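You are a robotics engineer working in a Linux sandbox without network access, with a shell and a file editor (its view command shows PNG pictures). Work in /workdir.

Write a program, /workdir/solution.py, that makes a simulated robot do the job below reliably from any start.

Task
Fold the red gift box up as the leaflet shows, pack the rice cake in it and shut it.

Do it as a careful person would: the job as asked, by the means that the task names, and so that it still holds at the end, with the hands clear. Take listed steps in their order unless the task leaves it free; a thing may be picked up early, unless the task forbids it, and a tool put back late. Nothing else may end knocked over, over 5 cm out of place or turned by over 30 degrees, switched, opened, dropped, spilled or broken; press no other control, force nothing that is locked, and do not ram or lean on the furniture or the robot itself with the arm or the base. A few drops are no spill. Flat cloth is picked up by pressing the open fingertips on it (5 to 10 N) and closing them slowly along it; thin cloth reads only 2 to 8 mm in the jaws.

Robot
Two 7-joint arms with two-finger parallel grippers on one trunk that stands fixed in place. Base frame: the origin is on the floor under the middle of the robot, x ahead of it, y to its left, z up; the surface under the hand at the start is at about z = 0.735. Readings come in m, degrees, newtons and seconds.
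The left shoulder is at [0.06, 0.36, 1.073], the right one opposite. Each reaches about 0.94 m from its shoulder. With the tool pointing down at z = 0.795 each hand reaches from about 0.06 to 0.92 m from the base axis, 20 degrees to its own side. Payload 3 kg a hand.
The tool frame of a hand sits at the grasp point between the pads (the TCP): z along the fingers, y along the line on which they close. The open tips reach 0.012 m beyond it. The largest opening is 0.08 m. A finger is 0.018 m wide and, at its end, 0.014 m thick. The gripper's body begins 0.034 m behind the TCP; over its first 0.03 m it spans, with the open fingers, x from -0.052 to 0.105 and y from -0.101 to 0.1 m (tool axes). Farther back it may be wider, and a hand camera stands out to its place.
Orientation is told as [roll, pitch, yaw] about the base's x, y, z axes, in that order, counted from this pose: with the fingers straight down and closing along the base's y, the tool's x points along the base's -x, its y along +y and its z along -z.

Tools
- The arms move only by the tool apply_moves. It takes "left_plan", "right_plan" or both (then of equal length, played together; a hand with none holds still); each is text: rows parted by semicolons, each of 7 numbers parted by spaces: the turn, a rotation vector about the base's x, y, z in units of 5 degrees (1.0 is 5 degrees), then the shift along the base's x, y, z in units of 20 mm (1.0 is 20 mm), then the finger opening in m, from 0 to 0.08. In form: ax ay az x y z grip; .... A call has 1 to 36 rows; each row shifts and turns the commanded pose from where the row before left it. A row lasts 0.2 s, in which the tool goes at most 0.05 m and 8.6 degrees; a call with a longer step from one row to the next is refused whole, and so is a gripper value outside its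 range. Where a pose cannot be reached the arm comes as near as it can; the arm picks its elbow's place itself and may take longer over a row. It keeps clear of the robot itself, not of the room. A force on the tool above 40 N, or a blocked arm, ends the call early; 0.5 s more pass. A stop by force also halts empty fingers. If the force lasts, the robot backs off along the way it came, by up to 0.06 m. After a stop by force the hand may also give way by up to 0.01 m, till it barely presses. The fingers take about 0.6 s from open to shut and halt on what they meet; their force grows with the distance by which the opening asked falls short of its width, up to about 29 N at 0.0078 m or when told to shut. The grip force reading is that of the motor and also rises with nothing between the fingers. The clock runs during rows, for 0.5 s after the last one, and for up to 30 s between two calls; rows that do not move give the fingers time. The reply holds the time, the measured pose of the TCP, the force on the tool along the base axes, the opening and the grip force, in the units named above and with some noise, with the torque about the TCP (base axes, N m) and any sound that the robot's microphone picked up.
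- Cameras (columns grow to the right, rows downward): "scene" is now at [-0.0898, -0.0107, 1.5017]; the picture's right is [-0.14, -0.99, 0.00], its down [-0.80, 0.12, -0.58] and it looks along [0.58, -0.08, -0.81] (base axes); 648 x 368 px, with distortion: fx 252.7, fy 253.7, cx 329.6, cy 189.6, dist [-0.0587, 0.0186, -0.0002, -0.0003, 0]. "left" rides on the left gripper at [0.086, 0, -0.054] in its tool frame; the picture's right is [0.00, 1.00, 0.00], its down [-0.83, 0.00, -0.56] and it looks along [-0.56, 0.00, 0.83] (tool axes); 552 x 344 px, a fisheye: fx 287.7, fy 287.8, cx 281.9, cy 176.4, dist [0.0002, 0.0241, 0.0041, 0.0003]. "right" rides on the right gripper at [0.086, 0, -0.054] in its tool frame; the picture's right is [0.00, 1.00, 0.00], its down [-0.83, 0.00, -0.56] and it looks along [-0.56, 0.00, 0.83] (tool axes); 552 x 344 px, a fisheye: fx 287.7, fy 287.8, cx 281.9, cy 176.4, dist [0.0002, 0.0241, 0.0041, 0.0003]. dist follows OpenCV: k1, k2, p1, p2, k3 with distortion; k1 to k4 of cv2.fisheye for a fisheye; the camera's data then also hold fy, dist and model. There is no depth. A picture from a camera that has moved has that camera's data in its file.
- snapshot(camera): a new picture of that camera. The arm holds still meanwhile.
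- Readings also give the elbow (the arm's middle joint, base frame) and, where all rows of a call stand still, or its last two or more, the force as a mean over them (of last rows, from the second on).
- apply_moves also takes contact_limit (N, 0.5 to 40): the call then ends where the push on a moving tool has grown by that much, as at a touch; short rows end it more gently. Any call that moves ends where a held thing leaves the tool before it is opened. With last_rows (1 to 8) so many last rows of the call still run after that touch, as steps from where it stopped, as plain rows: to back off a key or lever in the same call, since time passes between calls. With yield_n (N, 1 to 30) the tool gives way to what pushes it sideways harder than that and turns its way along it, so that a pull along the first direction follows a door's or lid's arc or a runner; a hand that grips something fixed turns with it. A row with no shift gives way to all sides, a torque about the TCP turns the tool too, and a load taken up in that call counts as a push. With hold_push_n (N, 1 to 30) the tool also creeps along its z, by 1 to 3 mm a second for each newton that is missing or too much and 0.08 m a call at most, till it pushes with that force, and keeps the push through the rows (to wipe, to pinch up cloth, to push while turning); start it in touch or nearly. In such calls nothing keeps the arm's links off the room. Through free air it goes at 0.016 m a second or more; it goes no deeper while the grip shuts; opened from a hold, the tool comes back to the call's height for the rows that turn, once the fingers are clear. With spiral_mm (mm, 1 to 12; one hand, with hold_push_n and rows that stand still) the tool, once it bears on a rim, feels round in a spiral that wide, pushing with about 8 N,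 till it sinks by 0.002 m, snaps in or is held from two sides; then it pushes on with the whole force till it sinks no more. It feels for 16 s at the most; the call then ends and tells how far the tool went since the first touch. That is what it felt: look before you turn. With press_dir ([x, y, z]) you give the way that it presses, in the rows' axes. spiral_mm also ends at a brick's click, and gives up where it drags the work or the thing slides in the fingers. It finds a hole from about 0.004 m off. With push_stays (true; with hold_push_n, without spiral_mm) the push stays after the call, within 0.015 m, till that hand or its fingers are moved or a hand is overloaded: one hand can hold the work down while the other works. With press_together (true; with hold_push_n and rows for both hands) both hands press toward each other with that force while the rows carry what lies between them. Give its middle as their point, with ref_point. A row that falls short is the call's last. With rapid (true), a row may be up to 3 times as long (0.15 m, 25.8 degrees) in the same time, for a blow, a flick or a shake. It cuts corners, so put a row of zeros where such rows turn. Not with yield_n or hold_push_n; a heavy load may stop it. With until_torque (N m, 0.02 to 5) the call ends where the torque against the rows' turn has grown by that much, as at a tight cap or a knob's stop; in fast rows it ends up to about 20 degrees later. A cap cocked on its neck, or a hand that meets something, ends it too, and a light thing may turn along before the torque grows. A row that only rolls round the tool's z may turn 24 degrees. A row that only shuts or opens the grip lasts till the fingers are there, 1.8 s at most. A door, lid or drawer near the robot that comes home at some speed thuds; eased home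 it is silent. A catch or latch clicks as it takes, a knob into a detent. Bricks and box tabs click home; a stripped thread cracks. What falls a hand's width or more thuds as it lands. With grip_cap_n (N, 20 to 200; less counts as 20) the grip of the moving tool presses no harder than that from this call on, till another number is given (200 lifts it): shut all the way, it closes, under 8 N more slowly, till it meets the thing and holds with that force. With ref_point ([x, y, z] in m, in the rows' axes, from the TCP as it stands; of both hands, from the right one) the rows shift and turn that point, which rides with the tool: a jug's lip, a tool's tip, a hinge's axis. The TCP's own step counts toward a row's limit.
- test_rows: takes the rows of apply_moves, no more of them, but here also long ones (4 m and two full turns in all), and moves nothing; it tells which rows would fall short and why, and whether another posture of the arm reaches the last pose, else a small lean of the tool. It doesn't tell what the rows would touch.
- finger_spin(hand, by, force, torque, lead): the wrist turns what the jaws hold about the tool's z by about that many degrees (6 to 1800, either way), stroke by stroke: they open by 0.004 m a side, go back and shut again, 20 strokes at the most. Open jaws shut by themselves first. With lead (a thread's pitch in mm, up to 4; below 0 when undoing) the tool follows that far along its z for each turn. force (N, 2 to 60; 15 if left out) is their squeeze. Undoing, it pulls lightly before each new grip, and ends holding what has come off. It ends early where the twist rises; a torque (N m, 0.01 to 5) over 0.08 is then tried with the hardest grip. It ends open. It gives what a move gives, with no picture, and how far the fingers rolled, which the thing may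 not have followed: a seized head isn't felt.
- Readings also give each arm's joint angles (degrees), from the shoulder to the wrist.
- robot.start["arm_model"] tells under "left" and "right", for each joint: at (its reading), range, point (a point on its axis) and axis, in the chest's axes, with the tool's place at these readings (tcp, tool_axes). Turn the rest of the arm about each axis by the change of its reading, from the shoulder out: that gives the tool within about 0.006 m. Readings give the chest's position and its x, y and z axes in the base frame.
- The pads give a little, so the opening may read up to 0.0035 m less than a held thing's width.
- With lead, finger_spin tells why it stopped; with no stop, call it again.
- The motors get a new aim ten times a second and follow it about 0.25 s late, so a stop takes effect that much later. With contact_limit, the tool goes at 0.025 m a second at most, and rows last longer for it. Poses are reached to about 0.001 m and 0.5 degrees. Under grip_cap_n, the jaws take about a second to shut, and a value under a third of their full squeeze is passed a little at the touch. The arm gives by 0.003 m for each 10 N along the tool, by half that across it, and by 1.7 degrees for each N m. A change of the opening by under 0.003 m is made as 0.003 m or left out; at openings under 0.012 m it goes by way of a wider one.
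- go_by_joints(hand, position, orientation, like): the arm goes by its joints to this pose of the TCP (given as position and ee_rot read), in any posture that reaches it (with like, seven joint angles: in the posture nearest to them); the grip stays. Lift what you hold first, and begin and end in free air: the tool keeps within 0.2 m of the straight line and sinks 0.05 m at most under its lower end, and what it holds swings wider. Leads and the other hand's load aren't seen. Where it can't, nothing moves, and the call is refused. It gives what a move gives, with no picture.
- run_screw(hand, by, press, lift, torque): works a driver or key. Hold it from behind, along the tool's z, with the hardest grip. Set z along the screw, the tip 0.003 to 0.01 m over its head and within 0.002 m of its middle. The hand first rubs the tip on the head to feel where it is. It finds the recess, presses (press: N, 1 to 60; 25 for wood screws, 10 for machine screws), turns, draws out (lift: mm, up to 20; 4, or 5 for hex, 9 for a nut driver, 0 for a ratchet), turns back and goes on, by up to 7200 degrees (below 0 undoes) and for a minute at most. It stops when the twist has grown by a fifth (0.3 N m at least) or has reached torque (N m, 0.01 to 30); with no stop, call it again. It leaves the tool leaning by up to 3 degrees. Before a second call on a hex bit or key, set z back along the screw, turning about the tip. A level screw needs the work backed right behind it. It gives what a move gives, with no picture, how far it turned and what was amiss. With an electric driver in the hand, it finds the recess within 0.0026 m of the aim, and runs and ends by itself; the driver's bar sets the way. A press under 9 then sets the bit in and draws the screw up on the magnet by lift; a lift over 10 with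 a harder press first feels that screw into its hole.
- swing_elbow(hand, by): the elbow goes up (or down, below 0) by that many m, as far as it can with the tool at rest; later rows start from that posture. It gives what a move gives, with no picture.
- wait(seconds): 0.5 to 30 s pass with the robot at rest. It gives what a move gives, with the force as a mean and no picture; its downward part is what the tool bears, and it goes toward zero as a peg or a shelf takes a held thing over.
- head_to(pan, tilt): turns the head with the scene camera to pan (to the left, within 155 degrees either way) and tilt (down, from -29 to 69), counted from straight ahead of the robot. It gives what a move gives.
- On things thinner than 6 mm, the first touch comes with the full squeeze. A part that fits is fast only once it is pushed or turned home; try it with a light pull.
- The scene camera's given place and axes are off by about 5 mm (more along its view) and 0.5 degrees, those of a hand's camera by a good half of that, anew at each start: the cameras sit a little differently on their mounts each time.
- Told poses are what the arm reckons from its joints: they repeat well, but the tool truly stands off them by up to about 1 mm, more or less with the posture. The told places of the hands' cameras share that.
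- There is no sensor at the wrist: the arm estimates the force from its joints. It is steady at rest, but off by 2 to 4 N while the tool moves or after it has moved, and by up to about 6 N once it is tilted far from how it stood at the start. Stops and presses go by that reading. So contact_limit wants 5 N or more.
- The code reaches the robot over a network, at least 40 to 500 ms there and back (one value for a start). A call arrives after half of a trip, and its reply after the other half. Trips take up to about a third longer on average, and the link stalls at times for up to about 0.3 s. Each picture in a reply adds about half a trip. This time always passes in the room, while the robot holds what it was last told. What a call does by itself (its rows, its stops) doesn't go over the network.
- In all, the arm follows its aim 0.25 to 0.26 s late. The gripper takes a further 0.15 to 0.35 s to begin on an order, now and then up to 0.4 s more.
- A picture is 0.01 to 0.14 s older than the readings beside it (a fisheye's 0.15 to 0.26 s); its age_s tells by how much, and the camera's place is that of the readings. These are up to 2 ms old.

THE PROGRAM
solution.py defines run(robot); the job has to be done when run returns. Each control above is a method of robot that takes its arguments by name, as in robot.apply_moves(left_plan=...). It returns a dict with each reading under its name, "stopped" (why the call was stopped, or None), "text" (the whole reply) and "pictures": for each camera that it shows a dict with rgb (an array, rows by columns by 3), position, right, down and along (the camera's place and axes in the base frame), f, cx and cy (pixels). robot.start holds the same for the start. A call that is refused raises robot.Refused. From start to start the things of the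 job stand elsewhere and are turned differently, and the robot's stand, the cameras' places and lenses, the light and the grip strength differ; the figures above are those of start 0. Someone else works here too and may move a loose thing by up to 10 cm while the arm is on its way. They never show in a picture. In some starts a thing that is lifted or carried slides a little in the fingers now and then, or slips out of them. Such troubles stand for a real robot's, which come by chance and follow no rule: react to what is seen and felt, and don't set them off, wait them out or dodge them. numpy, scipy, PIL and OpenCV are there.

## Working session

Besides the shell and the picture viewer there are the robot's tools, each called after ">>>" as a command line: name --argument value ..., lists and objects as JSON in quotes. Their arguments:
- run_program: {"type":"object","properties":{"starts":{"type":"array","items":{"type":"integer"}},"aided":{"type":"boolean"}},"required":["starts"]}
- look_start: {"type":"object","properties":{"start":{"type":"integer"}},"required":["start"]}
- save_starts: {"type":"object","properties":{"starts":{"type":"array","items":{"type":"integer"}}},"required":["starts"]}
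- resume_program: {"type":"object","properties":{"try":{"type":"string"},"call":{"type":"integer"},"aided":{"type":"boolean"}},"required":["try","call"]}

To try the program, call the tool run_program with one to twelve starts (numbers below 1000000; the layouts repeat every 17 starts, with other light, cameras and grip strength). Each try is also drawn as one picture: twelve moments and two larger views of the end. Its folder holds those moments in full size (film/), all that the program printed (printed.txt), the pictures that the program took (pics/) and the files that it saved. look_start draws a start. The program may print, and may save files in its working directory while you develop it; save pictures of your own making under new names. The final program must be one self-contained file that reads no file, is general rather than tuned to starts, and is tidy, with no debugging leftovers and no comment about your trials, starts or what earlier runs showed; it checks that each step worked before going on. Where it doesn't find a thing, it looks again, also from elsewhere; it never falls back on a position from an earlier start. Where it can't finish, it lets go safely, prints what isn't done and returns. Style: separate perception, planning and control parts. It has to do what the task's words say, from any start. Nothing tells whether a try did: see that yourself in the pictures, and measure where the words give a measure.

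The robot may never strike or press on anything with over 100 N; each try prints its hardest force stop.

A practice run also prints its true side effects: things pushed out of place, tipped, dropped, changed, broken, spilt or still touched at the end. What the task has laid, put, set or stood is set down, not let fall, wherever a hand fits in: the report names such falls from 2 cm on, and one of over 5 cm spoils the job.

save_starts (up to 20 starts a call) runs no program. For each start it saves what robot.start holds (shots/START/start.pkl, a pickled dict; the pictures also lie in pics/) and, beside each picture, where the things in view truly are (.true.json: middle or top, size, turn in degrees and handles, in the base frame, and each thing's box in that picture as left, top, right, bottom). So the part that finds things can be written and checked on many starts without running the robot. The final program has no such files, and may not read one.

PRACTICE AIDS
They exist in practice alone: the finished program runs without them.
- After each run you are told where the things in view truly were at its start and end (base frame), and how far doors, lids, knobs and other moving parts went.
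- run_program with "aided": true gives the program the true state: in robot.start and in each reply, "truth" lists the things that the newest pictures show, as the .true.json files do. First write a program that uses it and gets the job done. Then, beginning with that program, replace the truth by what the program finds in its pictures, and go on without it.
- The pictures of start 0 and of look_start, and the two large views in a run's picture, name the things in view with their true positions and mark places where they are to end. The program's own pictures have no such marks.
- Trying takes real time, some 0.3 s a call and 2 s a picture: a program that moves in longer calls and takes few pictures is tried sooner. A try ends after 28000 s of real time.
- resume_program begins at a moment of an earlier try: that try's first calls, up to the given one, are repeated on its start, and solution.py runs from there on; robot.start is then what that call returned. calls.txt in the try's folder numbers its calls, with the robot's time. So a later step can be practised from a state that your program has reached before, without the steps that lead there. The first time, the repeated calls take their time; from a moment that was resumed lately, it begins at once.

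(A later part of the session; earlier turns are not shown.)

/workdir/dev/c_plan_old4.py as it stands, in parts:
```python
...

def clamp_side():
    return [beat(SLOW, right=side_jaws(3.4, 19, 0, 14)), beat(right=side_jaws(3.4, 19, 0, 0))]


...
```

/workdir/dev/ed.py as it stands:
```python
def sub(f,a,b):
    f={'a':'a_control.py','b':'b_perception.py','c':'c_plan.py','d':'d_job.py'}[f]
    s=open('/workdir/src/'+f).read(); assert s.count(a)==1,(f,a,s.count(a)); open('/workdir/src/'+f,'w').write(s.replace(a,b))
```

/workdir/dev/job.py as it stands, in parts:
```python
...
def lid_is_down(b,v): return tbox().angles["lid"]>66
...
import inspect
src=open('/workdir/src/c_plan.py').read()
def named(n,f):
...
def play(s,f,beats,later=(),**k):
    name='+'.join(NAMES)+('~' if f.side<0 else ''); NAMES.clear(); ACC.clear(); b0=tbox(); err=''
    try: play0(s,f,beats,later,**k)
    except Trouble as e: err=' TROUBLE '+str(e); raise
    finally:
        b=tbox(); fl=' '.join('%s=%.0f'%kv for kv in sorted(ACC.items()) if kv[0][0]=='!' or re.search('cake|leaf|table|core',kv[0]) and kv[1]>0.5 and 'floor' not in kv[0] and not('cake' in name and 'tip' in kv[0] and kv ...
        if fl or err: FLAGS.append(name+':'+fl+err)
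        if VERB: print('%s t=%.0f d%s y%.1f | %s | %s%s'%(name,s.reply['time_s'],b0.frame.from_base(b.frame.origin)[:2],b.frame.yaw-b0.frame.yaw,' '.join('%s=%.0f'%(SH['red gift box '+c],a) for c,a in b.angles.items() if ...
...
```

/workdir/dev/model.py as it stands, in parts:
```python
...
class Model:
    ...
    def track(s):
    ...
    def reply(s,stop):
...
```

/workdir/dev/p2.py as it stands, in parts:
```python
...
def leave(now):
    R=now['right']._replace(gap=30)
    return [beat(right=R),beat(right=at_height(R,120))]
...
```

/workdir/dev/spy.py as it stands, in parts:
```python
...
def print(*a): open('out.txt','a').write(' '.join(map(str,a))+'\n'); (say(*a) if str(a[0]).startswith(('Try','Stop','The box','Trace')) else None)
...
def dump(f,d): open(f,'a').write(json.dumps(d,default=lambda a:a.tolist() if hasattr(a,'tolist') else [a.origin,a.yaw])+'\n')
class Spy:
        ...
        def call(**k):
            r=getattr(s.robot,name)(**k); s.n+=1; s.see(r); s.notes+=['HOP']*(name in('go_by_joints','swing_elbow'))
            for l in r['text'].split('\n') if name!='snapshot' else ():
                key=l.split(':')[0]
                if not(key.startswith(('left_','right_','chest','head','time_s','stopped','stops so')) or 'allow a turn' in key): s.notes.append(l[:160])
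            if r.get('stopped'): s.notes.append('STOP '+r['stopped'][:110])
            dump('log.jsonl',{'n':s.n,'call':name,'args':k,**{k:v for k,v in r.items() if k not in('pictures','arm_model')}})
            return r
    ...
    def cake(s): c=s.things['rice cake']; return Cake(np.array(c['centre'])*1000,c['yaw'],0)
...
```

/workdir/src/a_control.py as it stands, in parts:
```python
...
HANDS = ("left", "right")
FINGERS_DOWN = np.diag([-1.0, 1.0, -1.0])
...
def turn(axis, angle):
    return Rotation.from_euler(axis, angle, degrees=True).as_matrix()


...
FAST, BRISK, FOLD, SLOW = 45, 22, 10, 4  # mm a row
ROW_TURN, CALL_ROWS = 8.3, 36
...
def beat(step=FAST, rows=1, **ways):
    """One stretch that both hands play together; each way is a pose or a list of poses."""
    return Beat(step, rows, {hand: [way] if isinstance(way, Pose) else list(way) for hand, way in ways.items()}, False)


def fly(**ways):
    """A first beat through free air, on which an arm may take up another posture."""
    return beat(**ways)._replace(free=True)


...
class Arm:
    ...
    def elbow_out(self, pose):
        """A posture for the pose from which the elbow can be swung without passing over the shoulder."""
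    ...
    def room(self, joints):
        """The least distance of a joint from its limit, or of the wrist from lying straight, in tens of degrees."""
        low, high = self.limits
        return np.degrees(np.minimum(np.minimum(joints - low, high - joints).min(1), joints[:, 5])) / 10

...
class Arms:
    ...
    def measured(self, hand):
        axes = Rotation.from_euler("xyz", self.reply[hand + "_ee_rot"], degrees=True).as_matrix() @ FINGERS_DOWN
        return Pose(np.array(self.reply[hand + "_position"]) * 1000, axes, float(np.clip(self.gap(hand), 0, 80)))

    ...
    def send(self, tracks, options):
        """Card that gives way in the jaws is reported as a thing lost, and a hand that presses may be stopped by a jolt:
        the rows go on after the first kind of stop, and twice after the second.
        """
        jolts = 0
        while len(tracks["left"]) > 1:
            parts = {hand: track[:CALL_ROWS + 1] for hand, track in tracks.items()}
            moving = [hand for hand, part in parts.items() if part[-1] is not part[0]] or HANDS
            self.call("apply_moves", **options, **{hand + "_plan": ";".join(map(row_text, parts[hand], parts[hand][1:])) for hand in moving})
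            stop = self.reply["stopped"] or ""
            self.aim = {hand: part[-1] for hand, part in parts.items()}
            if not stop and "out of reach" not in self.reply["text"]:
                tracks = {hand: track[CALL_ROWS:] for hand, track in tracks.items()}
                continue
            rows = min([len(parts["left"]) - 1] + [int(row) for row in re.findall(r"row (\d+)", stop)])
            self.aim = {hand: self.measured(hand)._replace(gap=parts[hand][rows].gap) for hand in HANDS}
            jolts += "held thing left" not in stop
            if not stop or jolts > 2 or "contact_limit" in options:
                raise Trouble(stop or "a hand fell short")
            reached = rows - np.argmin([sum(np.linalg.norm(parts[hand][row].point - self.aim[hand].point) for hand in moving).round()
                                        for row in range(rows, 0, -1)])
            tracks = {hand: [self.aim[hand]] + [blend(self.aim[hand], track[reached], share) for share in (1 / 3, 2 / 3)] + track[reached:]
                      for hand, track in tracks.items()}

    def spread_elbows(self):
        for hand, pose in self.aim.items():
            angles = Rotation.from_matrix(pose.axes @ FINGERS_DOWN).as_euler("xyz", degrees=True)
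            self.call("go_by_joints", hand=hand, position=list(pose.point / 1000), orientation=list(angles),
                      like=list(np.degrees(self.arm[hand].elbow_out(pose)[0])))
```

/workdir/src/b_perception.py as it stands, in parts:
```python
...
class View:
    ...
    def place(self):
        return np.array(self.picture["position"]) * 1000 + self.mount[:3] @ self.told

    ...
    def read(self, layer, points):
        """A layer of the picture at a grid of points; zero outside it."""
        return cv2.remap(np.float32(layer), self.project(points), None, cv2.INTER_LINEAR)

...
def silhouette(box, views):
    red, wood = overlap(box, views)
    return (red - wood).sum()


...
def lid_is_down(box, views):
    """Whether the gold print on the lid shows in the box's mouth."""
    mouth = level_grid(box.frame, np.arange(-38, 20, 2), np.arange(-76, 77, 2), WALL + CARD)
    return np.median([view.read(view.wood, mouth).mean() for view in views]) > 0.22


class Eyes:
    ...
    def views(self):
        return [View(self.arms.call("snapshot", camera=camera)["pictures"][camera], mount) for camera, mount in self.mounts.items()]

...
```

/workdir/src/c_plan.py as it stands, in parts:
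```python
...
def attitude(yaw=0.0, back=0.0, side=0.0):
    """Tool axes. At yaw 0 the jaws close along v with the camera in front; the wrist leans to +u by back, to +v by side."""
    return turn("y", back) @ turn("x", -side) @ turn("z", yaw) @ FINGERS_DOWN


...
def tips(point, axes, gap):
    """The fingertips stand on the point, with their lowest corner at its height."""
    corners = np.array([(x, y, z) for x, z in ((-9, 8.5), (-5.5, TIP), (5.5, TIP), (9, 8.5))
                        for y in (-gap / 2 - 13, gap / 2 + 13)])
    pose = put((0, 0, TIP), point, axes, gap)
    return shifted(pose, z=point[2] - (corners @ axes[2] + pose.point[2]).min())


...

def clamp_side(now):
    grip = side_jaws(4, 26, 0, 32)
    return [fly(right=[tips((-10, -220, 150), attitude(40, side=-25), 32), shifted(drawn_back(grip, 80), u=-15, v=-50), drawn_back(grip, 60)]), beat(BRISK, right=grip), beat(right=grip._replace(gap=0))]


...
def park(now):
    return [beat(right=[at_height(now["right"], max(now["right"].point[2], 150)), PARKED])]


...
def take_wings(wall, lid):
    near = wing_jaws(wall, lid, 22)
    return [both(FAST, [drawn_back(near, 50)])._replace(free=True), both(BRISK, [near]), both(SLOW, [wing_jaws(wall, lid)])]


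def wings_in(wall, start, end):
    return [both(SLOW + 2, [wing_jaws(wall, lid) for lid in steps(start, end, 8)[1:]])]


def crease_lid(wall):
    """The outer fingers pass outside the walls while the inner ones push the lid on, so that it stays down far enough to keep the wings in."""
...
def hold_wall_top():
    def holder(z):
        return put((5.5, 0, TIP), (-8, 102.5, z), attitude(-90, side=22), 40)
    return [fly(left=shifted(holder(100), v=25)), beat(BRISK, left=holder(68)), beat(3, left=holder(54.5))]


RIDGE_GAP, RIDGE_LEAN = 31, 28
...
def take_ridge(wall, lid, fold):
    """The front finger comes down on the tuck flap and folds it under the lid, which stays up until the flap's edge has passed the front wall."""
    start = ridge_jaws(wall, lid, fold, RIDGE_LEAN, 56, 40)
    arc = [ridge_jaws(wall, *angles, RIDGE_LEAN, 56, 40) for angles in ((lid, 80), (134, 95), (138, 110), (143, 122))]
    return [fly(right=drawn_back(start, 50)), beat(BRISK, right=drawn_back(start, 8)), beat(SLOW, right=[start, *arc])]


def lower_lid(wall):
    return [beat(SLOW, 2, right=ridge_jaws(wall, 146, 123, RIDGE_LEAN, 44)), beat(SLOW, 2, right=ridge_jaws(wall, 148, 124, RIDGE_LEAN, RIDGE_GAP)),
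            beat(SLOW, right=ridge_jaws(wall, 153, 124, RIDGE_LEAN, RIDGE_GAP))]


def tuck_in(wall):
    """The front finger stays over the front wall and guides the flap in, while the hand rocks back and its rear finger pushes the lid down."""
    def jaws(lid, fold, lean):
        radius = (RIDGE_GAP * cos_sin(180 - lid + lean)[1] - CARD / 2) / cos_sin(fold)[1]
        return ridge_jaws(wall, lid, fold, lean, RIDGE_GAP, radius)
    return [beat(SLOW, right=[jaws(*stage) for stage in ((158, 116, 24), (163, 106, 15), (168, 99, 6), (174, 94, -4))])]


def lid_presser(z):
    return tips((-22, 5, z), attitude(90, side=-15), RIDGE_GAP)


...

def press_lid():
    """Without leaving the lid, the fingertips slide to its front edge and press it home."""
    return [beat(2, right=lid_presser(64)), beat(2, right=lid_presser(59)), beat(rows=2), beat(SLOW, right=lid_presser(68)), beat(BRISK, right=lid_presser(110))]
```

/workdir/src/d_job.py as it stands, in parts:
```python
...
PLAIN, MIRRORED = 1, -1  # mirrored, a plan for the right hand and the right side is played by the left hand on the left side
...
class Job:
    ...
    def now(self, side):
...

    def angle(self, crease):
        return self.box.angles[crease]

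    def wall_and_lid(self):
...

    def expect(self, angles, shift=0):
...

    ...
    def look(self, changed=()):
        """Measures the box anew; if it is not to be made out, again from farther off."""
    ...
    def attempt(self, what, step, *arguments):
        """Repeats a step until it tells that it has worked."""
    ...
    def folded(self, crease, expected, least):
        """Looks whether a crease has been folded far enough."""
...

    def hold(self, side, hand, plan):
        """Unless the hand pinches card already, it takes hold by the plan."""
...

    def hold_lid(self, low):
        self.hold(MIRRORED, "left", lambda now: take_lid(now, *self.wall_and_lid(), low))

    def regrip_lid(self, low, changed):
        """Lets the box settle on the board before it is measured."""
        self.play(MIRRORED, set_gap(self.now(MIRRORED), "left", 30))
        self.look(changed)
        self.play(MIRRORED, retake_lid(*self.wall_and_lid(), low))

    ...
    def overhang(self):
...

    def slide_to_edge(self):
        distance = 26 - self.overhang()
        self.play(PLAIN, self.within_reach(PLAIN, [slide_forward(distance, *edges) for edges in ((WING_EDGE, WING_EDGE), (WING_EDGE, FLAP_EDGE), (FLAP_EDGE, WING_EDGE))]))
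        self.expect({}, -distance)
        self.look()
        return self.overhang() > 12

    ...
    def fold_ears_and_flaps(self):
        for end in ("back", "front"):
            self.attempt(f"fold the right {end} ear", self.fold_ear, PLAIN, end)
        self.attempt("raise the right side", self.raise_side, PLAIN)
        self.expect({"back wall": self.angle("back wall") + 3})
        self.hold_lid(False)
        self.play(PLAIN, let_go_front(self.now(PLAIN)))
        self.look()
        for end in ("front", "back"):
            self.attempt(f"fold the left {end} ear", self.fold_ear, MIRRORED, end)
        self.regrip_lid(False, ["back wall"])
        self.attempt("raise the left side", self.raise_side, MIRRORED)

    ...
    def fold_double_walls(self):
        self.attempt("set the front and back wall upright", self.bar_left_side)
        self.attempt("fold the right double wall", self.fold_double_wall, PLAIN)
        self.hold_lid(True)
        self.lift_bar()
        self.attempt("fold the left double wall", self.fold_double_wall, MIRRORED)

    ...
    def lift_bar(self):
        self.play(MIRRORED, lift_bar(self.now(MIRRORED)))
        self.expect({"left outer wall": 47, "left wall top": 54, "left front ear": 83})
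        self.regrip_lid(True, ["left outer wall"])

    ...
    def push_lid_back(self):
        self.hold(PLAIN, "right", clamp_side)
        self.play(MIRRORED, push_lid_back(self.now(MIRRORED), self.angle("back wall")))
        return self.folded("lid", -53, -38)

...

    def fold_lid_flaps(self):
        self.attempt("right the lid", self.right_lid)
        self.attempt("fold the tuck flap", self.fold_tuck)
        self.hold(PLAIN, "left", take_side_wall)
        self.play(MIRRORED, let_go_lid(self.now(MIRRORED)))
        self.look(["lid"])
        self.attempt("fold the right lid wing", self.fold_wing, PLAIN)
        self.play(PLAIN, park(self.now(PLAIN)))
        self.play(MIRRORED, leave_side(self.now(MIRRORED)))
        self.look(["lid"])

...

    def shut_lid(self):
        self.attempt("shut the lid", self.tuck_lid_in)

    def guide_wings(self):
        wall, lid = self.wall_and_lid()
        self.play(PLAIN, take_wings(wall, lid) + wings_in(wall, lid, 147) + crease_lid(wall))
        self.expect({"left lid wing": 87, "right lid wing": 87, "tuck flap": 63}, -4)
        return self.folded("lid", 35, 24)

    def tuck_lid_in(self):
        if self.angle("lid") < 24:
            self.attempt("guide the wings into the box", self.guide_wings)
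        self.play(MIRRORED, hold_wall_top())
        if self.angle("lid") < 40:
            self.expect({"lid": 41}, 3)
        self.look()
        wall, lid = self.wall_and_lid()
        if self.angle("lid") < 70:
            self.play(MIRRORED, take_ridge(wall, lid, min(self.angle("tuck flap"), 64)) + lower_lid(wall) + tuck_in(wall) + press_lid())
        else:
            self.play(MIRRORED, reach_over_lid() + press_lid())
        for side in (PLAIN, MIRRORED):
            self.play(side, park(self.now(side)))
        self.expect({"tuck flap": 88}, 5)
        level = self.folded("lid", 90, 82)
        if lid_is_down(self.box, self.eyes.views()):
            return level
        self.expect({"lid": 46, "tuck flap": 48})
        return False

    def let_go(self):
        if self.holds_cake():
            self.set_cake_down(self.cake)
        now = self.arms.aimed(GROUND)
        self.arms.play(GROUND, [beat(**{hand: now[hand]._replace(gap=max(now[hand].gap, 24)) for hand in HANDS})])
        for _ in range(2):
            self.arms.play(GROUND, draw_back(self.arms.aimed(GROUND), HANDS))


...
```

```bash
cd /workdir; rm -rf dev/src_bak3; cp -r src dev/src_bak3; cat > /tmp/e.py <<'E'
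exec(open('/workdir/dev/ed.py').read())
sub('a','''            self.aim = {hand: part[-1] for hand, part in parts.items()}
            if not stop and "out of reach" not in self.reply["text"]:
                tracks = {hand: track[CALL_ROWS:] for hand, track in tracks.items()}
                continue
            rows = min([len(parts["left"]) - 1] + [int(row) for row in re.findall(r"row (\\d+)", stop)])
            self.aim = {hand: self.measured(hand)._replace(gap=parts[hand][rows].gap) for hand in HANDS}
''','''            self.aim = {hand: part[-1] for hand, part in parts.items()}
            if not stop and "out of reach" not in self.reply["text"]:
                tracks = {hand: track[CALL_ROWS:] for hand, track in tracks.items()}
                continue
            rows = min([len(parts["left"]) - 1] + [int(row) for row in re.findall(r"row (\\d+)", stop)])
            for hand in HANDS if stop else moving:
                self.aim[hand] = self.measured(hand)._replace(gap=parts[hand][rows].gap)
''')
sub('d','distance = 26 - self.overhang()','distance = 22 - self.overhang()')
s=open('/workdir/src/d_job.py').read()
a=s.index('    def shut_lid(self):'); b=s.index('    def let_go(self):')
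s=s[:a]+'''    def shut_lid(self):
        self.attempt("shut the lid", self.close_lid)

    def close_lid(self):
        if self.angle("lid") < 24:
            self.attempt("guide the wings into the box", self.guide_wings)
        if self.angle("lid") < 62:
            self.tuck_flap_in()
        if self.lid_stays_down():
            self.play(MIRRORED, press_lid_home())
            if self.lid_stays_down() and self.angle("lid") > 82:
                return True
        self.expect({"lid": 46, "tuck flap": 48})
        return False

    def guide_wings(self):
        wall, lid = self.wall_and_lid()
        self.play(PLAIN, take_wings(wall, lid) + wings_in(wall, lid, 147) + crease_lid(wall))
        self.expect({"left lid wing": 87, "right lid wing": 87, "tuck flap": 63}, -4)
        return self.folded("lid", 35, 24)

    def tuck_flap_in(self):
        self.play(MIRRORED, hold_wall_top())
        if self.angle("lid") < 40:
            self.expect({"lid": 41}, 3)
        self.look()
        wall, lid = self.wall_and_lid()
        self.play(MIRRORED, take_ridge(wall, lid, min(self.angle("tuck flap"), 64)) + lower_lid(wall) + tuck_in(wall) + press_lid())

    def lid_stays_down(self):
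        """With both hands clear, the lid springs up again unless its flap is in the box."""
        for side in (PLAIN, MIRRORED):
            self.play(side, park(self.now(side)))
        self.expect({"lid": 90, "tuck flap": 88})
        self.look(["lid"])
        return lid_is_down(self.box, self.eyes.views())

'''+s[b:]
open('/workdir/src/d_job.py','w').write(s)
s=open('/workdir/src/c_plan.py').read()
a=s.index('def lid_presser(z):')
s=s[:a]+'''def press_lid():
    """Without leaving the lid, the fingertips slide to its front edge and press it down."""
    def presser(z):
        return tips((-22, 5, z), attitude(90, side=-15), RIDGE_GAP)
    return [beat(2, right=presser(64)), beat(2, right=presser(59)), beat(rows=2),
            beat(SLOW, right=presser(68)), beat(BRISK, right=presser(110))]


def press_lid_home():
    """Shut jaws keep off the front edge, so they cannot lift the lid again as they leave."""
    def presser(z):
        return tips((-16, 0, z), attitude(90, side=-15), 0)
    return [fly(right=presser(120)), beat(FOLD, right=presser(72)), beat(3, right=presser(60)), beat(rows=2),
            beat(BRISK, right=presser(110))]
'''
open('/workdir/src/c_plan.py','w').write(s)
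sub('b','for view in views]) > 0.22','for view in views]) > 0.17')
E
python3 /tmp/e.py; cat src/*.py | awk '{ if (length($0)>140) c++; if (length($0)>130) d++; if (length($0)>120) e++ } END {print c,d,e}'; export OMP_NUM_THREADS=1 OPENBLAS_NUM_THREADS=1; (NOISE=1 python3 dev/job.py -v 3 | tail -12 | cut -c1-220) & (NOISE=1 python3 dev/job.py 15 2| cut -c1-400); wait
```

```text
27 55 102
hold_wall_top~ t=299 d[0. 0.] y0.1 | Lid=45 | Rtip+/rt=8 Rtip-/rt=8
      look: off [0. 0.] -0 
take_ridge+lower_lid+tuck_in+press_lid~ t=313 d[-1.  2.] y0.6 | B=86 Lid=90 T=88 | Lid/Ltip+=36 Lid/Ltip-=7 Ltip-/T=18 Rtip+/rt=10 Rtip-/rt=8
park t=315 d[0. 0.] y-0.0 |  | 
park~ t=317 d[0. 0.] y0.0 |  | 
      look: off [-0.  3.] 1 
press_lid_home~ t=322 d[0. 0.] y0.0 | Lid=92 T=86 | Lid/Ltip-=7
park t=323 d[-0.  0.] y-0.0 |  | 
park~ t=325 d[-0.  0.] y0.0 |  | 
      look: off [ 1. -0.] -0 
The box is folded, packed and shut.
== 3 t=326 [ 448. -192.] F=87 B=88 Lid=92 T=87 ['fold_ear:!Lblack/Rbody=11']
The box is folded, packed and shut.
== 15 t=323 [ 446. -218.] F=87 B=88 Lid=92 T=87 []
The box is folded, packed and shut.
== 2 t=327 [ 446. -159.] F=87 B=88 Lid=92 T=87 []
```

```bash
cd /workdir; python3 - <<'E'
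import re,ast,glob
src=''.join(open(f).read() for f in sorted(glob.glob('src/*.py')))
t=ast.parse(src)
names=[n.name for n in ast.walk(t) if isinstance(n,(ast.FunctionDef,ast.ClassDef))]+[x.id for n in t.body if isinstance(n,ast.Assign) for tt in n.targets for x in ast.walk(tt) if isinstance(x,ast.Name)]
print([n for n in set(names) if len(re.findall(r'\b%s\b'%n,src))<2])
for f in ast.walk(t):
    if isinstance(f,ast.FunctionDef):
        used={x.id for x in ast.walk(f) if isinstance(x,ast.Name) and isinstance(x.ctx,ast.Load)}
        st={x.id for x in ast.walk(f) if isinstance(x,ast.Name) and isinstance(x.ctx,ast.Store)}|{a.arg for a in f.args.args}
        if st-used-{'_','self'}: print(f.name,st-used)
E
grep -nE '^.{131,}$' src/*.py | cut -d: -f1-2 | tr '\n' ' '; python3 -c "import black" ; python3 -c "import autopep8"; python3 -c "import pyflakes"; python3 -c "import yapf"
```

```text
['run']
clamp_side {'now'}
src/a_control.py:177 src/a_control.py:336 src/a_control.py:348 src/a_control.py:350 src/b_perception.py:28 src/b_perception.py:35 src/b_perception.py:117 src/b_perception.py:153 src/b_perception.py:177 src/b_perception.py:198 src/b_perception.py:252 src/b_perception.py:258 src/b_perception.py:274 src/b_perception.py:287 src/b_perception.py:298 src/b_perception.py:311 src/b_perception.py:323 src/b_perception.py:353 src/b_perception.py:375 src/b_perception.py:400 src/b_perception.py:403 src/b_perception.py:409 src/b_perception.py:428 src/b_perception.py:434 src/b_perception.py:453 src/b_perception.py:457 src/c_plan.py:110 src/c_plan.py:135 src/c_plan.py:149 src/c_plan.py:166 src/c_plan.py:226 src/c_plan.py:249 src/c_plan.py:280 src/c_plan.py:286 src/c_plan.py:304 src/c_plan.py:310 src/c_plan.py:334 src/c_plan.py:339 src/c_plan.py:360 src/c_plan.py:361 src/c_plan.py:398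 src/c_plan.py:408 src/c_plan.py:426 src/c_plan.py:449 src/c_plan.py:468 src/c_plan.py:491 src/c_plan.py:498 src/c_plan.py:503 src/d_job.py:48 src/d_job.py:58 src/d_job.py:194 src/d_job.py:291 src/d_job.py:317 src/d_job.py:463 src/d_job.py:484 Traceback (most recent call last):
  File "<string>", line 1, in <module>
    import black
ModuleNotFoundError: No module named 'black'
Traceback (most recent call last):
  File "<string>", line 1, in <module>
    import autopep8
ModuleNotFoundError: No module named 'autopep8'
Traceback (most recent call last):
  File "<string>", line 1, in <module>
    import pyflakes
ModuleNotFoundError: No module named 'pyflakes'
Traceback (most recent call last):
  File "<string>", line 1, in <module>
    import yapf
ModuleNotFoundError: No module named 'yapf'
```

```bash
cd /workdir; cat > dev/wrap.py <<'E'
"""wraps code lines over LIM inside their brackets (AST stays the same); lists what it cannot wrap"""
import ast,glob,io,tokenize,sys
LIM=120
def once(src):
    lines=src.split('\n'); stack=[]; cands={}
    toks=list(tokenize.generate_tokens(io.StringIO(src).readline))
    for i,t in enumerate(toks):
        if t.type==tokenize.OP and t.string in ')]}': stack.pop()
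        if stack and i and toks[i-1].end[0]==t.start[0] and t.type not in(tokenize.NL,tokenize.COMMENT):
            p=toks[i-1]; kind=None
            if p.string==',' and t.string not in ')]}': kind=0
            elif t.string in('for','if','and','or','else') and t.type==tokenize.NAME: kind=-0.6 if t.string=='for' else -0.3
            elif t.type==tokenize.OP and t.string in '+-&|' and t.start[1]>p.end[1] and toks[i+1].start[1]>t.end[1]: kind=0.4
            if kind is not None: cands.setdefault(t.start[0],[]).append((len(stack)+kind,t.start[1],stack[-1],p.end[1]))
        if t.type==tokenize.OP and t.string in '([{': stack.append(t.end)
    for n,l in enumerate(lines,1):
        if len(l)>LIM:
            ok=[(d,-c,col,e) for d,c,(r,col),e in cands.get(n,[]) if e<=LIM and c-col>12 and (col+len(l)-c<=LIM or e>80) and col<80]
            if ok:
                d,c,col,e=min(ok,key=lambda o:(o[0]+0.7*(o[2]+len(l)+o[1]>LIM)+(o[3]<45),o[1])); c=-c
                lines[n-1:n]=[l[:e],' '*col+l[c:]]; return '\n'.join(lines)
for f in sorted(glob.glob('/workdir/src/*.py')):
    s0=s=open(f).read()
    while (t:=once(s)): s=t
    assert ast.dump(ast.parse(s))==ast.dump(ast.parse(s0))
    if 'go' in sys.argv: open(f,'w').write(s)
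    for l in s.split('\n'):
        if len(l)>LIM: print(f[13],l)
E
python3 dev/wrap.py
```

```text
a         """For each posture, itself and those to which the elbow can be swung without meeting a limit or flipping the wrist."""
a         """Where each posture ends after the poses, and its ease on the way: from 1 on, it has room and keeps the elbow out."""
a         """Takes the pose of a hand that bears no load as its aim, since the controller's own aim drifts at stops and releases."""
a         """Card that gives way in the jaws is reported as a thing lost, and a hand that presses may be stopped by a jolt:
b     """The flat blank, parents first. Each outline's last and first corners bound its crease; a positive angle folds it up."""
b     """A picture, sorted into colours, with its camera. The mount is that camera's error: a shift and a turn in its own axes."""
b         Gives the rim points that were found, their places, the directions across, how far out the edges lie and how surely.
b         peaks = (rise[:, 1:-1] >= rise[:, :-2]) & (rise[:, 1:-1] > rise[:, 2:]) & (red[:, :-4] > 0.6) & (wood[:, 4:] > 0.6)
b     """Pattern search: each number is moved by its stride for as long as the score rises, then the strides are halved."""
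b     """How well the silhouettes and the edges suit the pictures; an edge point that is met counts as a patch of silhouette."""
b     The doubts tell how far u, v, yaw and each crease usually are from the guess. Also gives how many edge points agree in the end.
b     """The box at or near its expected place, with the changed creases measured anew; None if the pictures do not bear it out.
b     Next to the expected angles, the likeliest are those from before the last step. The place is usually right within the play.
c     """Tool axes. At yaw 0 the jaws close along v with the camera in front; the wrist leans to +u by back, to +v by side."""
c     """The place that the arms reach best of those where the box stands on the board, away from the leaflet and from the cake."""
c     """With the back wall held down, lifting the front edge off the board's step leaves the lid standing clear of the board."""
c     """The left hand tips the box about a line at v = pivot, so that the right one gets a pad under the side flap and folds it up."""
c     """The cake is turned beside the box, clear of the folded wing, and the hand leans toward the robot to clear the lid."""
c     """The right hand is astride the lid's right edge: the outer fingertip presses the wing in, the inner one lies on the lid."""
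c     """The outer fingers pass outside the walls while the inner ones push the lid on, so that it stays down far enough to keep the wings in."""
c     """The front finger comes down on the tuck flap and folds it under the lid, which stays up until the flap's edge has passed the front wall."""
c     """The front finger stays over the front wall and guides the flap in, while the hand rocks back and its rear finger pushes the lid down."""
d PLAIN, MIRRORED = 1, -1  # mirrored, a plan for the right hand and the right side is played by the left hand on the left side
d         """The left palm holds the left flap over the ears, and with them both long walls, while the right side is folded."""
d         """The tab lies over its slot when the double wall is squeezed just flat, but a hard squeeze keeps it from going down."""
```

```bash
cd /workdir; cat > /tmp/e.py <<'E'
exec(open('/workdir/dev/ed.py').read())
sub('a','"""For each posture, itself and those to which the elbow can be swung without meeting a limit or flipping the wrist."""','"""For each posture, itself and those that the elbow swings to without meeting a limit or flipping the wrist."""')
sub('a','"""Where each posture ends after the poses, and its ease on the way: from 1 on, it has room and keeps the elbow out."""','"""Where each posture ends after the poses, and its ease on the way: from 1 on, all joints have room."""')
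sub('a','"""Takes the pose of a hand that bears no load as its aim, since the controller\'s own aim drifts at stops and releases."""','"""Takes the pose of an unloaded hand as its aim, since the controller\'s aim drifts at stops and releases."""')
sub('a','''"""Card that gives way in the jaws is reported as a thing lost, and a hand that presses may be stopped by a jolt:
        the rows go on after the first kind of stop, and twice after the second.
''','''"""Sends the tracks as rows.

        Card that gives way in the jaws is reported as a thing lost, and a hand that presses may be stopped by a jolt:
        the rows go on after the first kind of stop, and twice after the second.
''')
sub('a','''    def spread_elbows(self):
        for hand, pose in self.aim.items():
            angles = Rotation.from_matrix(pose.axes @ FINGERS_DOWN).as_euler("xyz", degrees=True)
            self.call("go_by_joints", hand=hand, position=list(pose.point / 1000), orientation=list(angles),
                      like=list(np.degrees(self.arm[hand].elbow_out(pose)[0])))''','''    def spread_elbows(self):
        """Brings both elbows outward, where the arms keep clear of each other; the hands end where they are."""
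        for hand, pose in self.aim.items():
            angles = Rotation.from_matrix(pose.axes @ FINGERS_DOWN).as_euler("xyz", degrees=True)
            with contextlib.suppress(Trouble):
                self.call("go_by_joints", hand=hand, position=list(pose.point / 1000), orientation=list(angles),
                          like=list(np.degrees(self.arm[hand].elbow_out(pose)[0])))''')
sub('b','''"""The flat blank, parents first. Each outline's last and first corners bound its crease; a positive angle folds it up."""''','''"""The flat blank, parents first. A panel turns about its pivot and axis; a positive angle folds it up."""''')
sub('b','''"""A picture, sorted into colours, with its camera. The mount is that camera's error: a shift and a turn in its own axes."""''','''"""A picture, sorted into colours, with its camera. The mount is the camera's error: a shift and a turn."""''')
sub('b','Gives the rim points that were found, their places, the directions across, how far out the edges lie and how surely.','Gives the rim points found, their places, the directions across, how far out the edges lie and how surely.')
sub('b','''        peaks = (rise[:, 1:-1] >= rise[:, :-2]) & (rise[:, 1:-1] > rise[:, 2:]) & (red[:, :-4] > 0.6) & (wood[:, 4:] > 0.6)
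''','''        peaks = (rise[:, 1:-1] >= rise[:, :-2]) & (rise[:, 1:-1] > rise[:, 2:])
        peaks &= (red[:, :-4] > 0.6) & (wood[:, 4:] > 0.6)
''')
sub('b','"""Pattern search: each number is moved by its stride for as long as the score rises, then the strides are halved."""','"""Pattern search: each number moves by its stride for as long as the score rises, then the strides are halved."""')
sub('b','"""How well the silhouettes and the edges suit the pictures; an edge point that is met counts as a patch of silhouette."""','"""How well silhouettes and edges suit the pictures; an edge point that is met counts as a patch of silhouette."""')
sub('b','The doubts tell how far u, v, yaw and each crease usually are from the guess. Also gives how many edge points agree in the end.','The doubts tell how far u, v, yaw and each crease may be from the guess. Also gives how many edge points agree.')
sub('b','"""The box at or near its expected place, with the changed creases measured anew; None if the pictures do not bear it out.','"""The box near its expected place, with the changed creases measured anew; None if the pictures do not show it.')
sub('b','Next to the expected angles, the likeliest are those from before the last step. The place is usually right within the play.','Next to the expected angles, the likeliest are those from before the last step. The play is the doubt of the place.')
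sub('c','"""Tool axes. At yaw 0 the jaws close along v with the camera in front; the wrist leans to +u by back, to +v by side."""','"""Tool axes. At yaw 0 the jaws close along v, camera in front; the wrist leans to +u by back, to +v by side."""')
sub('c','"""The place that the arms reach best of those where the box stands on the board, away from the leaflet and from the cake."""','"""Of the places on the board that are clear of the leaflet and the cake, the one that the arms reach best."""')
sub('c','''"""With the back wall held down, lifting the front edge off the board's step leaves the lid standing clear of the board."""''','''"""With the back wall held down, lifting the front edge bends the back crease, so the lid stands off the board."""''')
sub('c','"""The left hand tips the box about a line at v = pivot, so that the right one gets a pad under the side flap and folds it up."""','"""The left hand tips the box about v = pivot; the right one gets a pad under the side flap and folds it up."""')
sub('c','"""The cake is turned beside the box, clear of the folded wing, and the hand leans toward the robot to clear the lid."""','"""The cake is turned beside the box, clear of the folded wing; the hand leans toward the robot, off the lid."""')
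sub('c','''"""The right hand is astride the lid's right edge: the outer fingertip presses the wing in, the inner one lies on the lid."""''','''"""Astride the lid's right edge: the outer fingertip presses the wing in, the inner one lies on the lid."""''')
sub('c','"""The outer fingers pass outside the walls while the inner ones push the lid on, so that it stays down far enough to keep the wings in."""','"""The outer fingers pass outside the walls; the inner ones push the lid on, so that it keeps the wings in."""')
sub('c','''"""The front finger comes down on the tuck flap and folds it under the lid, which stays up until the flap's edge has passed the front wall."""''','''"""The front finger folds the tuck flap under the lid, which stays up until the flap has passed the front wall."""''')
sub('c','"""The front finger stays over the front wall and guides the flap in, while the hand rocks back and its rear finger pushes the lid down."""','"""The front finger guides the flap in behind the front wall while the rear one rocks the lid down."""')
sub('c','def clamp_side(now):\n','def clamp_side():\n')
sub('d','PLAIN, MIRRORED = 1, -1  # mirrored, a plan for the right hand and the right side is played by the left hand on the left side','PLAIN, MIRRORED = 1, -1  # mirrored, a plan for the right hand and side is played by the left hand on the left side')
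sub('d','"""The left palm holds the left flap over the ears, and with them both long walls, while the right side is folded."""','"""The left palm holds the left flap over the ears, and so both long walls, while the right side is folded."""')
sub('d','"""The tab lies over its slot when the double wall is squeezed just flat, but a hard squeeze keeps it from going down."""','"""The tab lies over its slot when the double wall is squeezed just flat; a harder squeeze keeps it up."""')
sub('d','''    def hold_lid(self, low):''','''    def hold_right_wall(self):
        self.hold(PLAIN, "right", lambda _: clamp_side())

    def hold_left_wall(self):
        self.hold(PLAIN, "left", take_side_wall)

    def hold_lid(self, low):''')
s=open('/workdir/src/d_job.py').read()
s=s.replace('        self.hold(PLAIN, "right", clamp_side)\n','        self.hold_right_wall()\n')
a=s.index('def fold_lid_flaps')
s=s[:a]+s[a:].replace('self.hold(PLAIN, "left", take_side_wall)','self.hold_left_wall()')
s=s.replace('self.hold_lid(False)','self.hold_lid(low=False)').replace('self.hold_lid(True)','self.hold_lid(low=True)')
s=s.replace('''        self.regrip_lid(False, ["back wall"])''','''        self.regrip_lid(["back wall"], low=False)''').replace('''self.regrip_lid(True, ["left outer wall"])''','''self.regrip_lid(["left outer wall"], low=True)''').replace('def regrip_lid(self, low, changed)','def regrip_lid(self, changed, low)')
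open('/workdir/src/d_job.py','w').write(s)
E
python3 /tmp/e.py; grep -n "clamp_side\|take_side_wall" src/d_job.py; python3 dev/wrap.py go; cat src/*.py | wc; diff -r dev/src_bak3 src | grep '^>' | cut -c3- | sed -n 1,400p | awk 'NR%1==0' | head -330 | tail -290
```

```text
118:        self.hold(PLAIN, "right", lambda _: clamp_side())
121:        self.hold(PLAIN, "left", take_side_wall)
   1928   10025   89677
            error = np.hstack([(pose.point - tcp) / 300,
                               Rotation.from_matrix(pose.axes @ tool.transpose(0, 2, 1)).as_rotvec()])
        return self.outward * level / np.linalg.norm(level, axis=-1,
                                                     keepdims=True), up / np.linalg.norm(up, axis=-1, keepdims=True)
        """For each posture, itself and those that the elbow swings to without meeting a limit or flipping the wrist."""
                now = np.where((free & (np.abs(swivel - 55) < np.maximum(40, np.abs(swivel - step - 55))))[:, None],
                               then, now)
        """Where each posture ends after the poses, and its ease on the way: from 1 on, all joints have room."""
            ease = np.min([ease, self.room(joints), 3 - error / 0.004,
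                           3.2 - np.degrees(np.abs(joints - before)).max(1) / 10,
        """Takes the pose of an unloaded hand as its aim, since the controller's aim drifts at stops and releases."""
            ways = {frame.hand(hand): refined([tracks[frame.hand(hand)][-1]]
                                              + [frame.pose_to_base(pose) for pose in way])
        """Sends the tracks as rows.

        Card that gives way in the jaws is reported as a thing lost, and a hand that presses may be stopped by a jolt:
            self.call("apply_moves", **options,
                      **{hand + "_plan": ";".join(map(row_text, parts[hand], parts[hand][1:])) for hand in moving})
            for hand in HANDS if stop else moving:
                self.aim[hand] = self.measured(hand)._replace(gap=parts[hand][rows].gap)
            reached = rows - np.argmin([sum(np.linalg.norm(parts[hand][row].point - self.aim[hand].point)
                                            for hand in moving).round()
            tracks = {hand: [self.aim[hand]] + [blend(self.aim[hand], track[reached], share)
                                                for share in (1 / 3, 2 / 3)] + track[reached:]
        """Brings both elbows outward, where the arms keep clear of each other; the hands end where they are."""
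            with contextlib.suppress(Trouble):
                self.call("go_by_joints", hand=hand, position=list(pose.point / 1000), orientation=list(angles),
                          like=list(np.degrees(self.arm[hand].elbow_out(pose)[0])))
    """The flat blank, parents first. A panel turns about its pivot and axis; a positive angle folds it up."""
        "front wall": Panel("floor", (-HALF_WIDTH, 0), (0, 1),
                            across([(-HALF_WIDTH, 95), (-105, 95), (-105, 10), (-95.5, 5)])),
        "tuck flap": Panel("lid", (195.1, 0), (0, -1),
                           across([(195.1, 82), (225, 82), (234, 80), (241, 75), (245.3, 67), (246.4, 59)])),
                ("lid wing", "lid", [(108, 87), (110, 99), (116, 110), (125, 120), (135.5, 129), (148, 135.5),
                                     (170, 135.5), (187.3, 87)]),
            panels[f"{hand} {name}"] = Panel(parent, (0, side * outline[0][1]), (side, 0),
                                             [(u, side * v) for u, v in outline])
            (axes, origin), pivot, axis = placed[panel.parent], np.array([*panel.pivot,
                                                                          0.0]), np.array([*panel.axis, 0.0])
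    return cv2.morphologyEx(np.uint8(layer), cv2.MORPH_CLOSE,
                            cv2.getStructuringElement(cv2.MORPH_ELLIPSE, (size, size))).view(bool)
    """A picture, sorted into colours, with its camera. The mount is the camera's error: a shift and a turn."""
        return np.clip(np.stack([picture["f"] * x + picture["cx"], picture["fy"] * y + picture["cy"]], -1), -3000,
                       3000).astype(np.float32)
        mask = cv2.fillConvexPoly(np.zeros(np.multiply(patch.shape, 4), np.uint8),
                                  np.int32((outline - low + 0.375) * 64), 255, shift=4)
        Gives the rim points found, their places, the directions across, how far out the edges lie and how surely.
        chosen = np.flatnonzero(RIM.straight & (bare | cut_shows) & (distance > 35) & (slant > 0.3)
                                & (np.abs((shape.normals * rays).sum(1)) > 0.18))
        tone, red, wood = (self.read(layer, lines) if len(chosen) else offsets
                           for layer in (self.tone, self.red, self.wood))
        peaks = (rise[:, 1:-1] >= rise[:, :-2]) & (rise[:, 1:-1] > rise[:, 2:])
        peaks &= (red[:, :-4] > 0.6) & (wood[:, 4:] > 0.6)
    """Pattern search: each number moves by its stride for as long as the score rises, then the strides are halved."""
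    """How well silhouettes and edges suit the pictures; an edge point that is met counts as a patch of silhouette."""
    return silhouette(box, views) + EDGE_WORTH * sum(np.exp(-(view.edges(shape, 4)[3] / 2.5) ** 2).sum()
                                                     for view in views)
    return (sum(cv2.contourArea(np.float32(PANELS[crease].outline)) * abs(box.angles[crease] - guess.angles[crease])
                for crease in CREASES) / 200
        box = max((box._replace(angles={**box.angles, crease: angle})
                   for angle in box.angles[crease] + np.arange(-96, 97, 6) if -70 <= angle <= 135), key=score)
    The doubts tell how far u, v, yaw and each crease may be from the guess. Also gives how many edge points agree.
            columns = [across @ guess.frame.axes[:, :2], np.radians(spin),
                       np.radians(folds)] + [camera * (view.mount is mount) for mount in mounts]
        box = Box(guess.frame.moved(*change[:2], yaw=change[2]),
                  {crease: guess.angles[crease] + fold for crease, fold in zip(CREASES, change[3:])})
    """The box near its expected place, with the changed creases measured anew; None if the pictures do not show it.
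    Next to the expected angles, the likeliest are those from before the last step. The play is the doubt of the place.
    doubts = [play, play, play / 2] + [6 if crease in changed else 3 if 8 < abs(guess.angles[crease]) < 80 else 2
                                       for crease in CREASES]
        box, agreeing = fit_box(search_creases(max(fits, key=merit(likeness)), changed, merit(likeness)), guess, doubts,
                                views, (5, 3.5, 2.5))
            cv2.fillPoly(pattern, [np.int32((np.array(panel.outline) @ turn("z", yaw)[:2, :2].T / 5
                                             + 55)[:, ::-1].round())], 1)
        _, match, _, (column, row) = cv2.minMaxLoc(cv2.matchTemplate(red, 2 * pattern
                                                                     - cv2.dilate(pattern, np.ones((9, 9))),
                                                                     cv2.TM_CCORR))
CAKE_HULL = np.array([(along, girth * np.cos(angle), girth * np.sin(angle))
                      for along, girth in ((-1, 0.7), (-0.9, 1), (0.9, 1), (1, 0.7))
        return sum(max(view.within(layer, hull), 0)
                   for view, layer in zip(views, layers)) - 30 * (pose[2] - cake.centre[2]) ** 2 - 3 * pose[4] ** 2
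    return fitted, score(pose) - sum(view.within(view.leaf, cake_hull(fitted, 20))
                                     - view.within(view.leaf, cake_hull(fitted, 4)) for view in views)
    frame, offsets = Frame((*near[:2], TABLE_TOP + (BOARD + CAKE_SIZE[2]) / 2),
                           0), np.arange(-radius - 70, radius + 70, 5.0)
    green = cv2.morphologyEx(np.uint8(plan_view(views, "green", frame, offsets, offsets, 0) > 0.55), cv2.MORPH_CLOSE,
                             np.ones((3, 3)))
    return fit_cake(Cake(jaws.point + CAKE_GRIP_HEIGHT * jaws.axes[:, 2], np.degrees(np.arctan2(*jaws.axes[1::-1, 0])),
                         0), views)[0]
        corners = box.frame.to_base([(u, v, height) for u in (-half_u, half_u) for v in (-half_v, half_v)
                                     for height in (z, WALL)])
    return np.median([view.read(view.wood, mouth).mean() for view in views]) > 0.17
        return [View(self.arms.call("snapshot", camera=camera)["pictures"][camera], mount)
                for camera, mount in self.mounts.items()]
        blank, agreeing = fit_box(blank, blank, [8, 8, 3] + [2] * len(CREASES), views, (12, 8, 5, 3, 2.5, 2.5),
                                  list(self.mounts.values()))
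    """Tool axes. At yaw 0 the jaws close along v, camera in front; the wrist leans to +u by back, to +v by side."""
HAND_ROOM = np.array([(25, 355), (47, 225),
                      (82, 170)])  # corners (u, v) of the room that the left hand needs beside the box
    return min((hull - HAND_ROOM).max(2).min(),
               np.linalg.norm(np.maximum(np.abs(middle - (57, 0)) - (108, 100), 0)) - 115)
    """Of the places on the board that are clear of the leaflet and the cake, the one that the arms reach best."""
    places = [GROUND.moved(x, y, yaw=-2) for x in range(410, 541, 5)
              for y in range(-260, -39, 5) if x <= 490 or y >= -90]
    cakes = [Cake(board.to_base((u, BOARD_HALF[1] + 65, CAKE_SIZE[2] / 2 - BOARD)), board.yaw, 0)
             for u in range(-60, 151, 10)]
    return [fly(**pushers(-8, 60)), beat(BRISK, **pushers(-8, 8)), beat(SLOW, **pushers(-8, -0.6)),
            beat(7, **pushers(distance, -0.6)),
    arc = [front_scoop(*about(crease, radius, 180 - a, 0)[::2], -32, np.interp(a, (25, 90), (0, 18)))
           for a in steps(600 / radius, end)]
    return [fly(left=[at_height(now["left"], max(now["left"].point[2], 56)), front_scoop(-112, 40)]),
            beat(BRISK, left=front_scoop(-112, 6)),
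    """With the back wall held down, lifting the front edge bends the back crease, so the lid stands off the board."""
    return [*scoop_front_edge(now, start), beat(FOLD, left=arc), beat(rows=2),
            beat(BRISK, left=arc[::-1][:7] + [front_scoop(-90, 66, -32, 10)])]
    return [fly(left=[shifted(holder(90), u=-60, v=-30), holder(40)]), beat(BRISK, left=holder(11)),
            beat(3, left=holder(-1))]
    return np.array([end * (HALF_WIDTH + up * cw - along * sf * sw), -95 - along * cf,
                     CARD / 2 + up * sw + along * sf * cw])
    """The left hand tips the box about v = pivot; the right one gets a pad under the side flap and folds it up."""
    return [fly(right=[at_height(now["right"], 100), scoop((0, -240, 70))]),
            beat(BRISK, left=tipped, right=scoop((0, -238, 12))),
            beat(FOLD, right=scoop((0, -217, 14))), beat(FOLD, left=now["left"], right=arc[0]), beat(BRISK, right=arc),
            beat(),
    return [fly(left=[at_height(now["left"], 190), drawn_back(grip, 70)]), beat(BRISK, left=grip),
            beat(left=grip._replace(gap=0))]
    return [fly(right=[at_height(now["right"], 130), at_height(rise[0], 80)]), beat(BRISK, right=rise),
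            beat(BRISK, right=palm(-98, -100, 86)),
            beat(FOLD, right=palm(-98, -77, 86)), beat(FOLD, right=palm(-44, -75, 89)),
            beat(FOLD, right=palm(-42, -72, 69, 5)),
    return [beat(FOLD, right=shifted(now["right"], u=-12, z=3)),
            beat(BRISK, right=[palm(-64, -90, 100, 8, 0), palm(-75, -170, 130, 8, 0)])]
        rise = [pusher(beside(np.interp(a, (20, 55), (114, 103)), a), np.interp(a, (30, 70), (30, 15)), 0)
                for a in steps(7, 70, 9)]
    return [fly(right=[at_height(shifted(rise[0], v=-34), 150), shifted(rise[0], v=-24)]), *lift,
            beat(BRISK, right=pusher(beside(104, 88))),
def clamp_side():
    return [fly(right=[tips((-10, -220, 150), attitude(40, side=-25), 32), shifted(drawn_back(grip, 80), u=-15, v=-50),
                       drawn_back(grip, 60)]), beat(BRISK, right=grip), beat(right=grip._replace(gap=0))]
    return [beat(right=opened), beat(BRISK, right=drawn_back(opened, 50)),
            beat(right=[shifted(drawn_back(opened, 80), v=-60), PARKED])]
    return [fly(right=[at_height(now["right"], 230), at_height(start, 230)]), beat(BRISK, right=start),
            beat(BRISK, right=arc), beat(),
            beat(BRISK, right=[pusher(lid) for lid in steps(0, 60)] + [pusher(60, 30)]),
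            beat(right=[shifted(pusher(60, 30), v=-130), PARKED])]
    return [beat(FOLD, left=[moved(*angles) for angles in np.linspace(a, b, 6)[1:]])
            for a, b in zip(stages, stages[1:])]
    return [beat(30, left=[at_height(now["left"], 70), cake_jaws(70, CAKE_GAP)]),
            beat(FOLD, left=cake_jaws(CAKE_GRIP_HEIGHT + 2, CAKE_GAP)),
    """The cake is turned beside the box, clear of the folded wing; the hand leans toward the robot, off the lid."""
    return [beat(BRISK, left=at_height(now["left"], 130)),
            beat(30, left=[shifted(over, v=np.clip(now["left"].point[1], 220, 300)), over])]
    return [fly(right=[clear, tips((clear.point[0], -170, 170), attitude(45, side=-25), 60), drawn_back(start, 50)]),
            beat(BRISK, right=start), beat(FOLD, right=arc), beat(),
    return [fly(left=[shifted(start, v=150, z=50), shifted(start, z=50)]), beat(BRISK, left=start),
            beat(FOLD, left=arc), beat(),
    return [fly(left=[shifted(now["left"], u=-40, v=110), drawn_back(grip, 110), drawn_back(grip, 50)]),
            beat(BRISK, left=grip), beat(left=grip._replace(gap=0))]
    """Astride the lid's right edge: the outer fingertip presses the wing in, the inner one lies on the lid."""
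    return [both(FAST, [drawn_back(near, 50)])._replace(free=True), both(BRISK, [near]),
            both(SLOW, [wing_jaws(wall, lid)])]
    """The outer fingers pass outside the walls; the inner ones push the lid on, so that it keeps the wings in."""
    return [both(SLOW + 2, [jaws(147, 20), jaws(158, 26), jaws(166, 26)]),
            both(FOLD, [jaws(lid, 26) for lid in (150, 135, 120)]),
    """The front finger folds the tuck flap under the lid, which stays up until the flap has passed the front wall."""
    return [beat(SLOW, 2, right=ridge_jaws(wall, 146, 123, RIDGE_LEAN, 44)),
            beat(SLOW, 2, right=ridge_jaws(wall, 148, 124, RIDGE_LEAN, RIDGE_GAP)),
    """The front finger guides the flap in behind the front wall while the rear one rocks the lid down."""
def press_lid():
    """Without leaving the lid, the fingertips slide to its front edge and press it down."""
    def presser(z):
        return tips((-22, 5, z), attitude(90, side=-15), RIDGE_GAP)
    return [beat(2, right=presser(64)), beat(2, right=presser(59)), beat(rows=2),
            beat(SLOW, right=presser(68)), beat(BRISK, right=presser(110))]
def press_lid_home():
    """Shut jaws keep off the front edge, so they cannot lift the lid again as they leave."""
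    def presser(z):
        return tips((-16, 0, z), attitude(90, side=-15), 0)
    return [fly(right=presser(120)), beat(FOLD, right=presser(72)), beat(3, right=presser(60)), beat(rows=2),
            beat(BRISK, right=presser(110))]
PLAIN, MIRRORED = 1, -1  # mirrored, a plan for the right hand and side is played by the left hand on the left side
            holders = {hand: before[hand] for hand in HANDS if hand not in hands or hand in pinching
                       and self.arms.pinches(frame.hand(hand))}
            return max(self.arms.arm[frame.hand(hand)].stretch(frame.pose_to_base(pose)) for each in plan
                       for hand, way in each.ways.items() for pose in way)
            box = locate_box(self.box, self.eyes.views(), changed, self.seen, 1.2 if any(map(self.arms.pinches, HANDS))
                             else 3)
    def hold_right_wall(self):
        self.hold(PLAIN, "right", lambda _: clamp_side())

    def hold_left_wall(self):
        self.hold(PLAIN, "left", take_side_wall)

    def regrip_lid(self, changed, low):
        distance = 22 - self.overhang()
        self.play(PLAIN, self.within_reach(PLAIN, [slide_forward(distance, *edges)
                                                   for edges in ((WING_EDGE, WING_EDGE), (WING_EDGE, FLAP_EDGE),
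                                                                 (FLAP_EDGE, WING_EDGE))]))
        self.play(side, self.within_reach(side, [fold_back_wall(self.now(side), wall, *jaws)
                                                 for jaws in ((10, 76), (-32, 40))]))
        self.hold_lid(low=False)
        self.regrip_lid(["back wall"], low=False)
            self.hold_lid(low=False)
        self.hold_lid(low=True)
        """The left palm holds the left flap over the ears, and so both long walls, while the right side is folded."""
        self.hold_lid(low=False)
        self.expect({"front wall": 84, "back wall": 85, "lid": 0, "right outer wall": 18, "left outer wall": 90,
                     "left wall top": 90,
        self.hold_lid(low=False)
        self.regrip_lid(["left outer wall"], low=True)
            self.hold_lid(low=True)
            self.expect({outer: 90, top: 82, inner: 98, f"{SIDE[side]} front ear": 90, f"{SIDE[side]} back ear": 90,
                         "front wall": 88, "back wall": 88})
        """The tab lies over its slot when the double wall is squeezed just flat; a harder squeeze keeps it up."""
        self.hold_right_wall()
        self.hold_left_wall()
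        self.hold_lid(low=True)
        self.hold_lid(low=True)
            self.hold_left_wall()
            self.hold_right_wall()
        self.attempt("shut the lid", self.close_lid)

    def close_lid(self):
        if self.angle("lid") < 24:
            self.attempt("guide the wings into the box", self.guide_wings)
        if self.angle("lid") < 62:
            self.tuck_flap_in()
        if self.lid_stays_down():
            self.play(MIRRORED, press_lid_home())
            if self.lid_stays_down() and self.angle("lid") > 82:
                return True
        self.expect({"lid": 46, "tuck flap": 48})
        return False
    def tuck_flap_in(self):
        self.play(MIRRORED, take_ridge(wall, lid, min(self.angle("tuck flap"), 64)) + lower_lid(wall) + tuck_in(wall)
                  + press_lid())

    def lid_stays_down(self):
        """With both hands clear, the lid springs up again unless its flap is in the box."""
        self.expect({"lid": 90, "tuck flap": 88})
        self.look(["lid"])
        return lid_is_down(self.box, self.eyes.views())
    stages = [("finding the things", job.make_room), ("front and back wall", job.fold_long_walls),
              ("ears and outer walls", job.fold_ears_and_flaps),
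              ("inner walls", job.fold_double_walls), ("opening the lid", job.open_lid),
              ("packing the rice cake", job.pack_cake),
```

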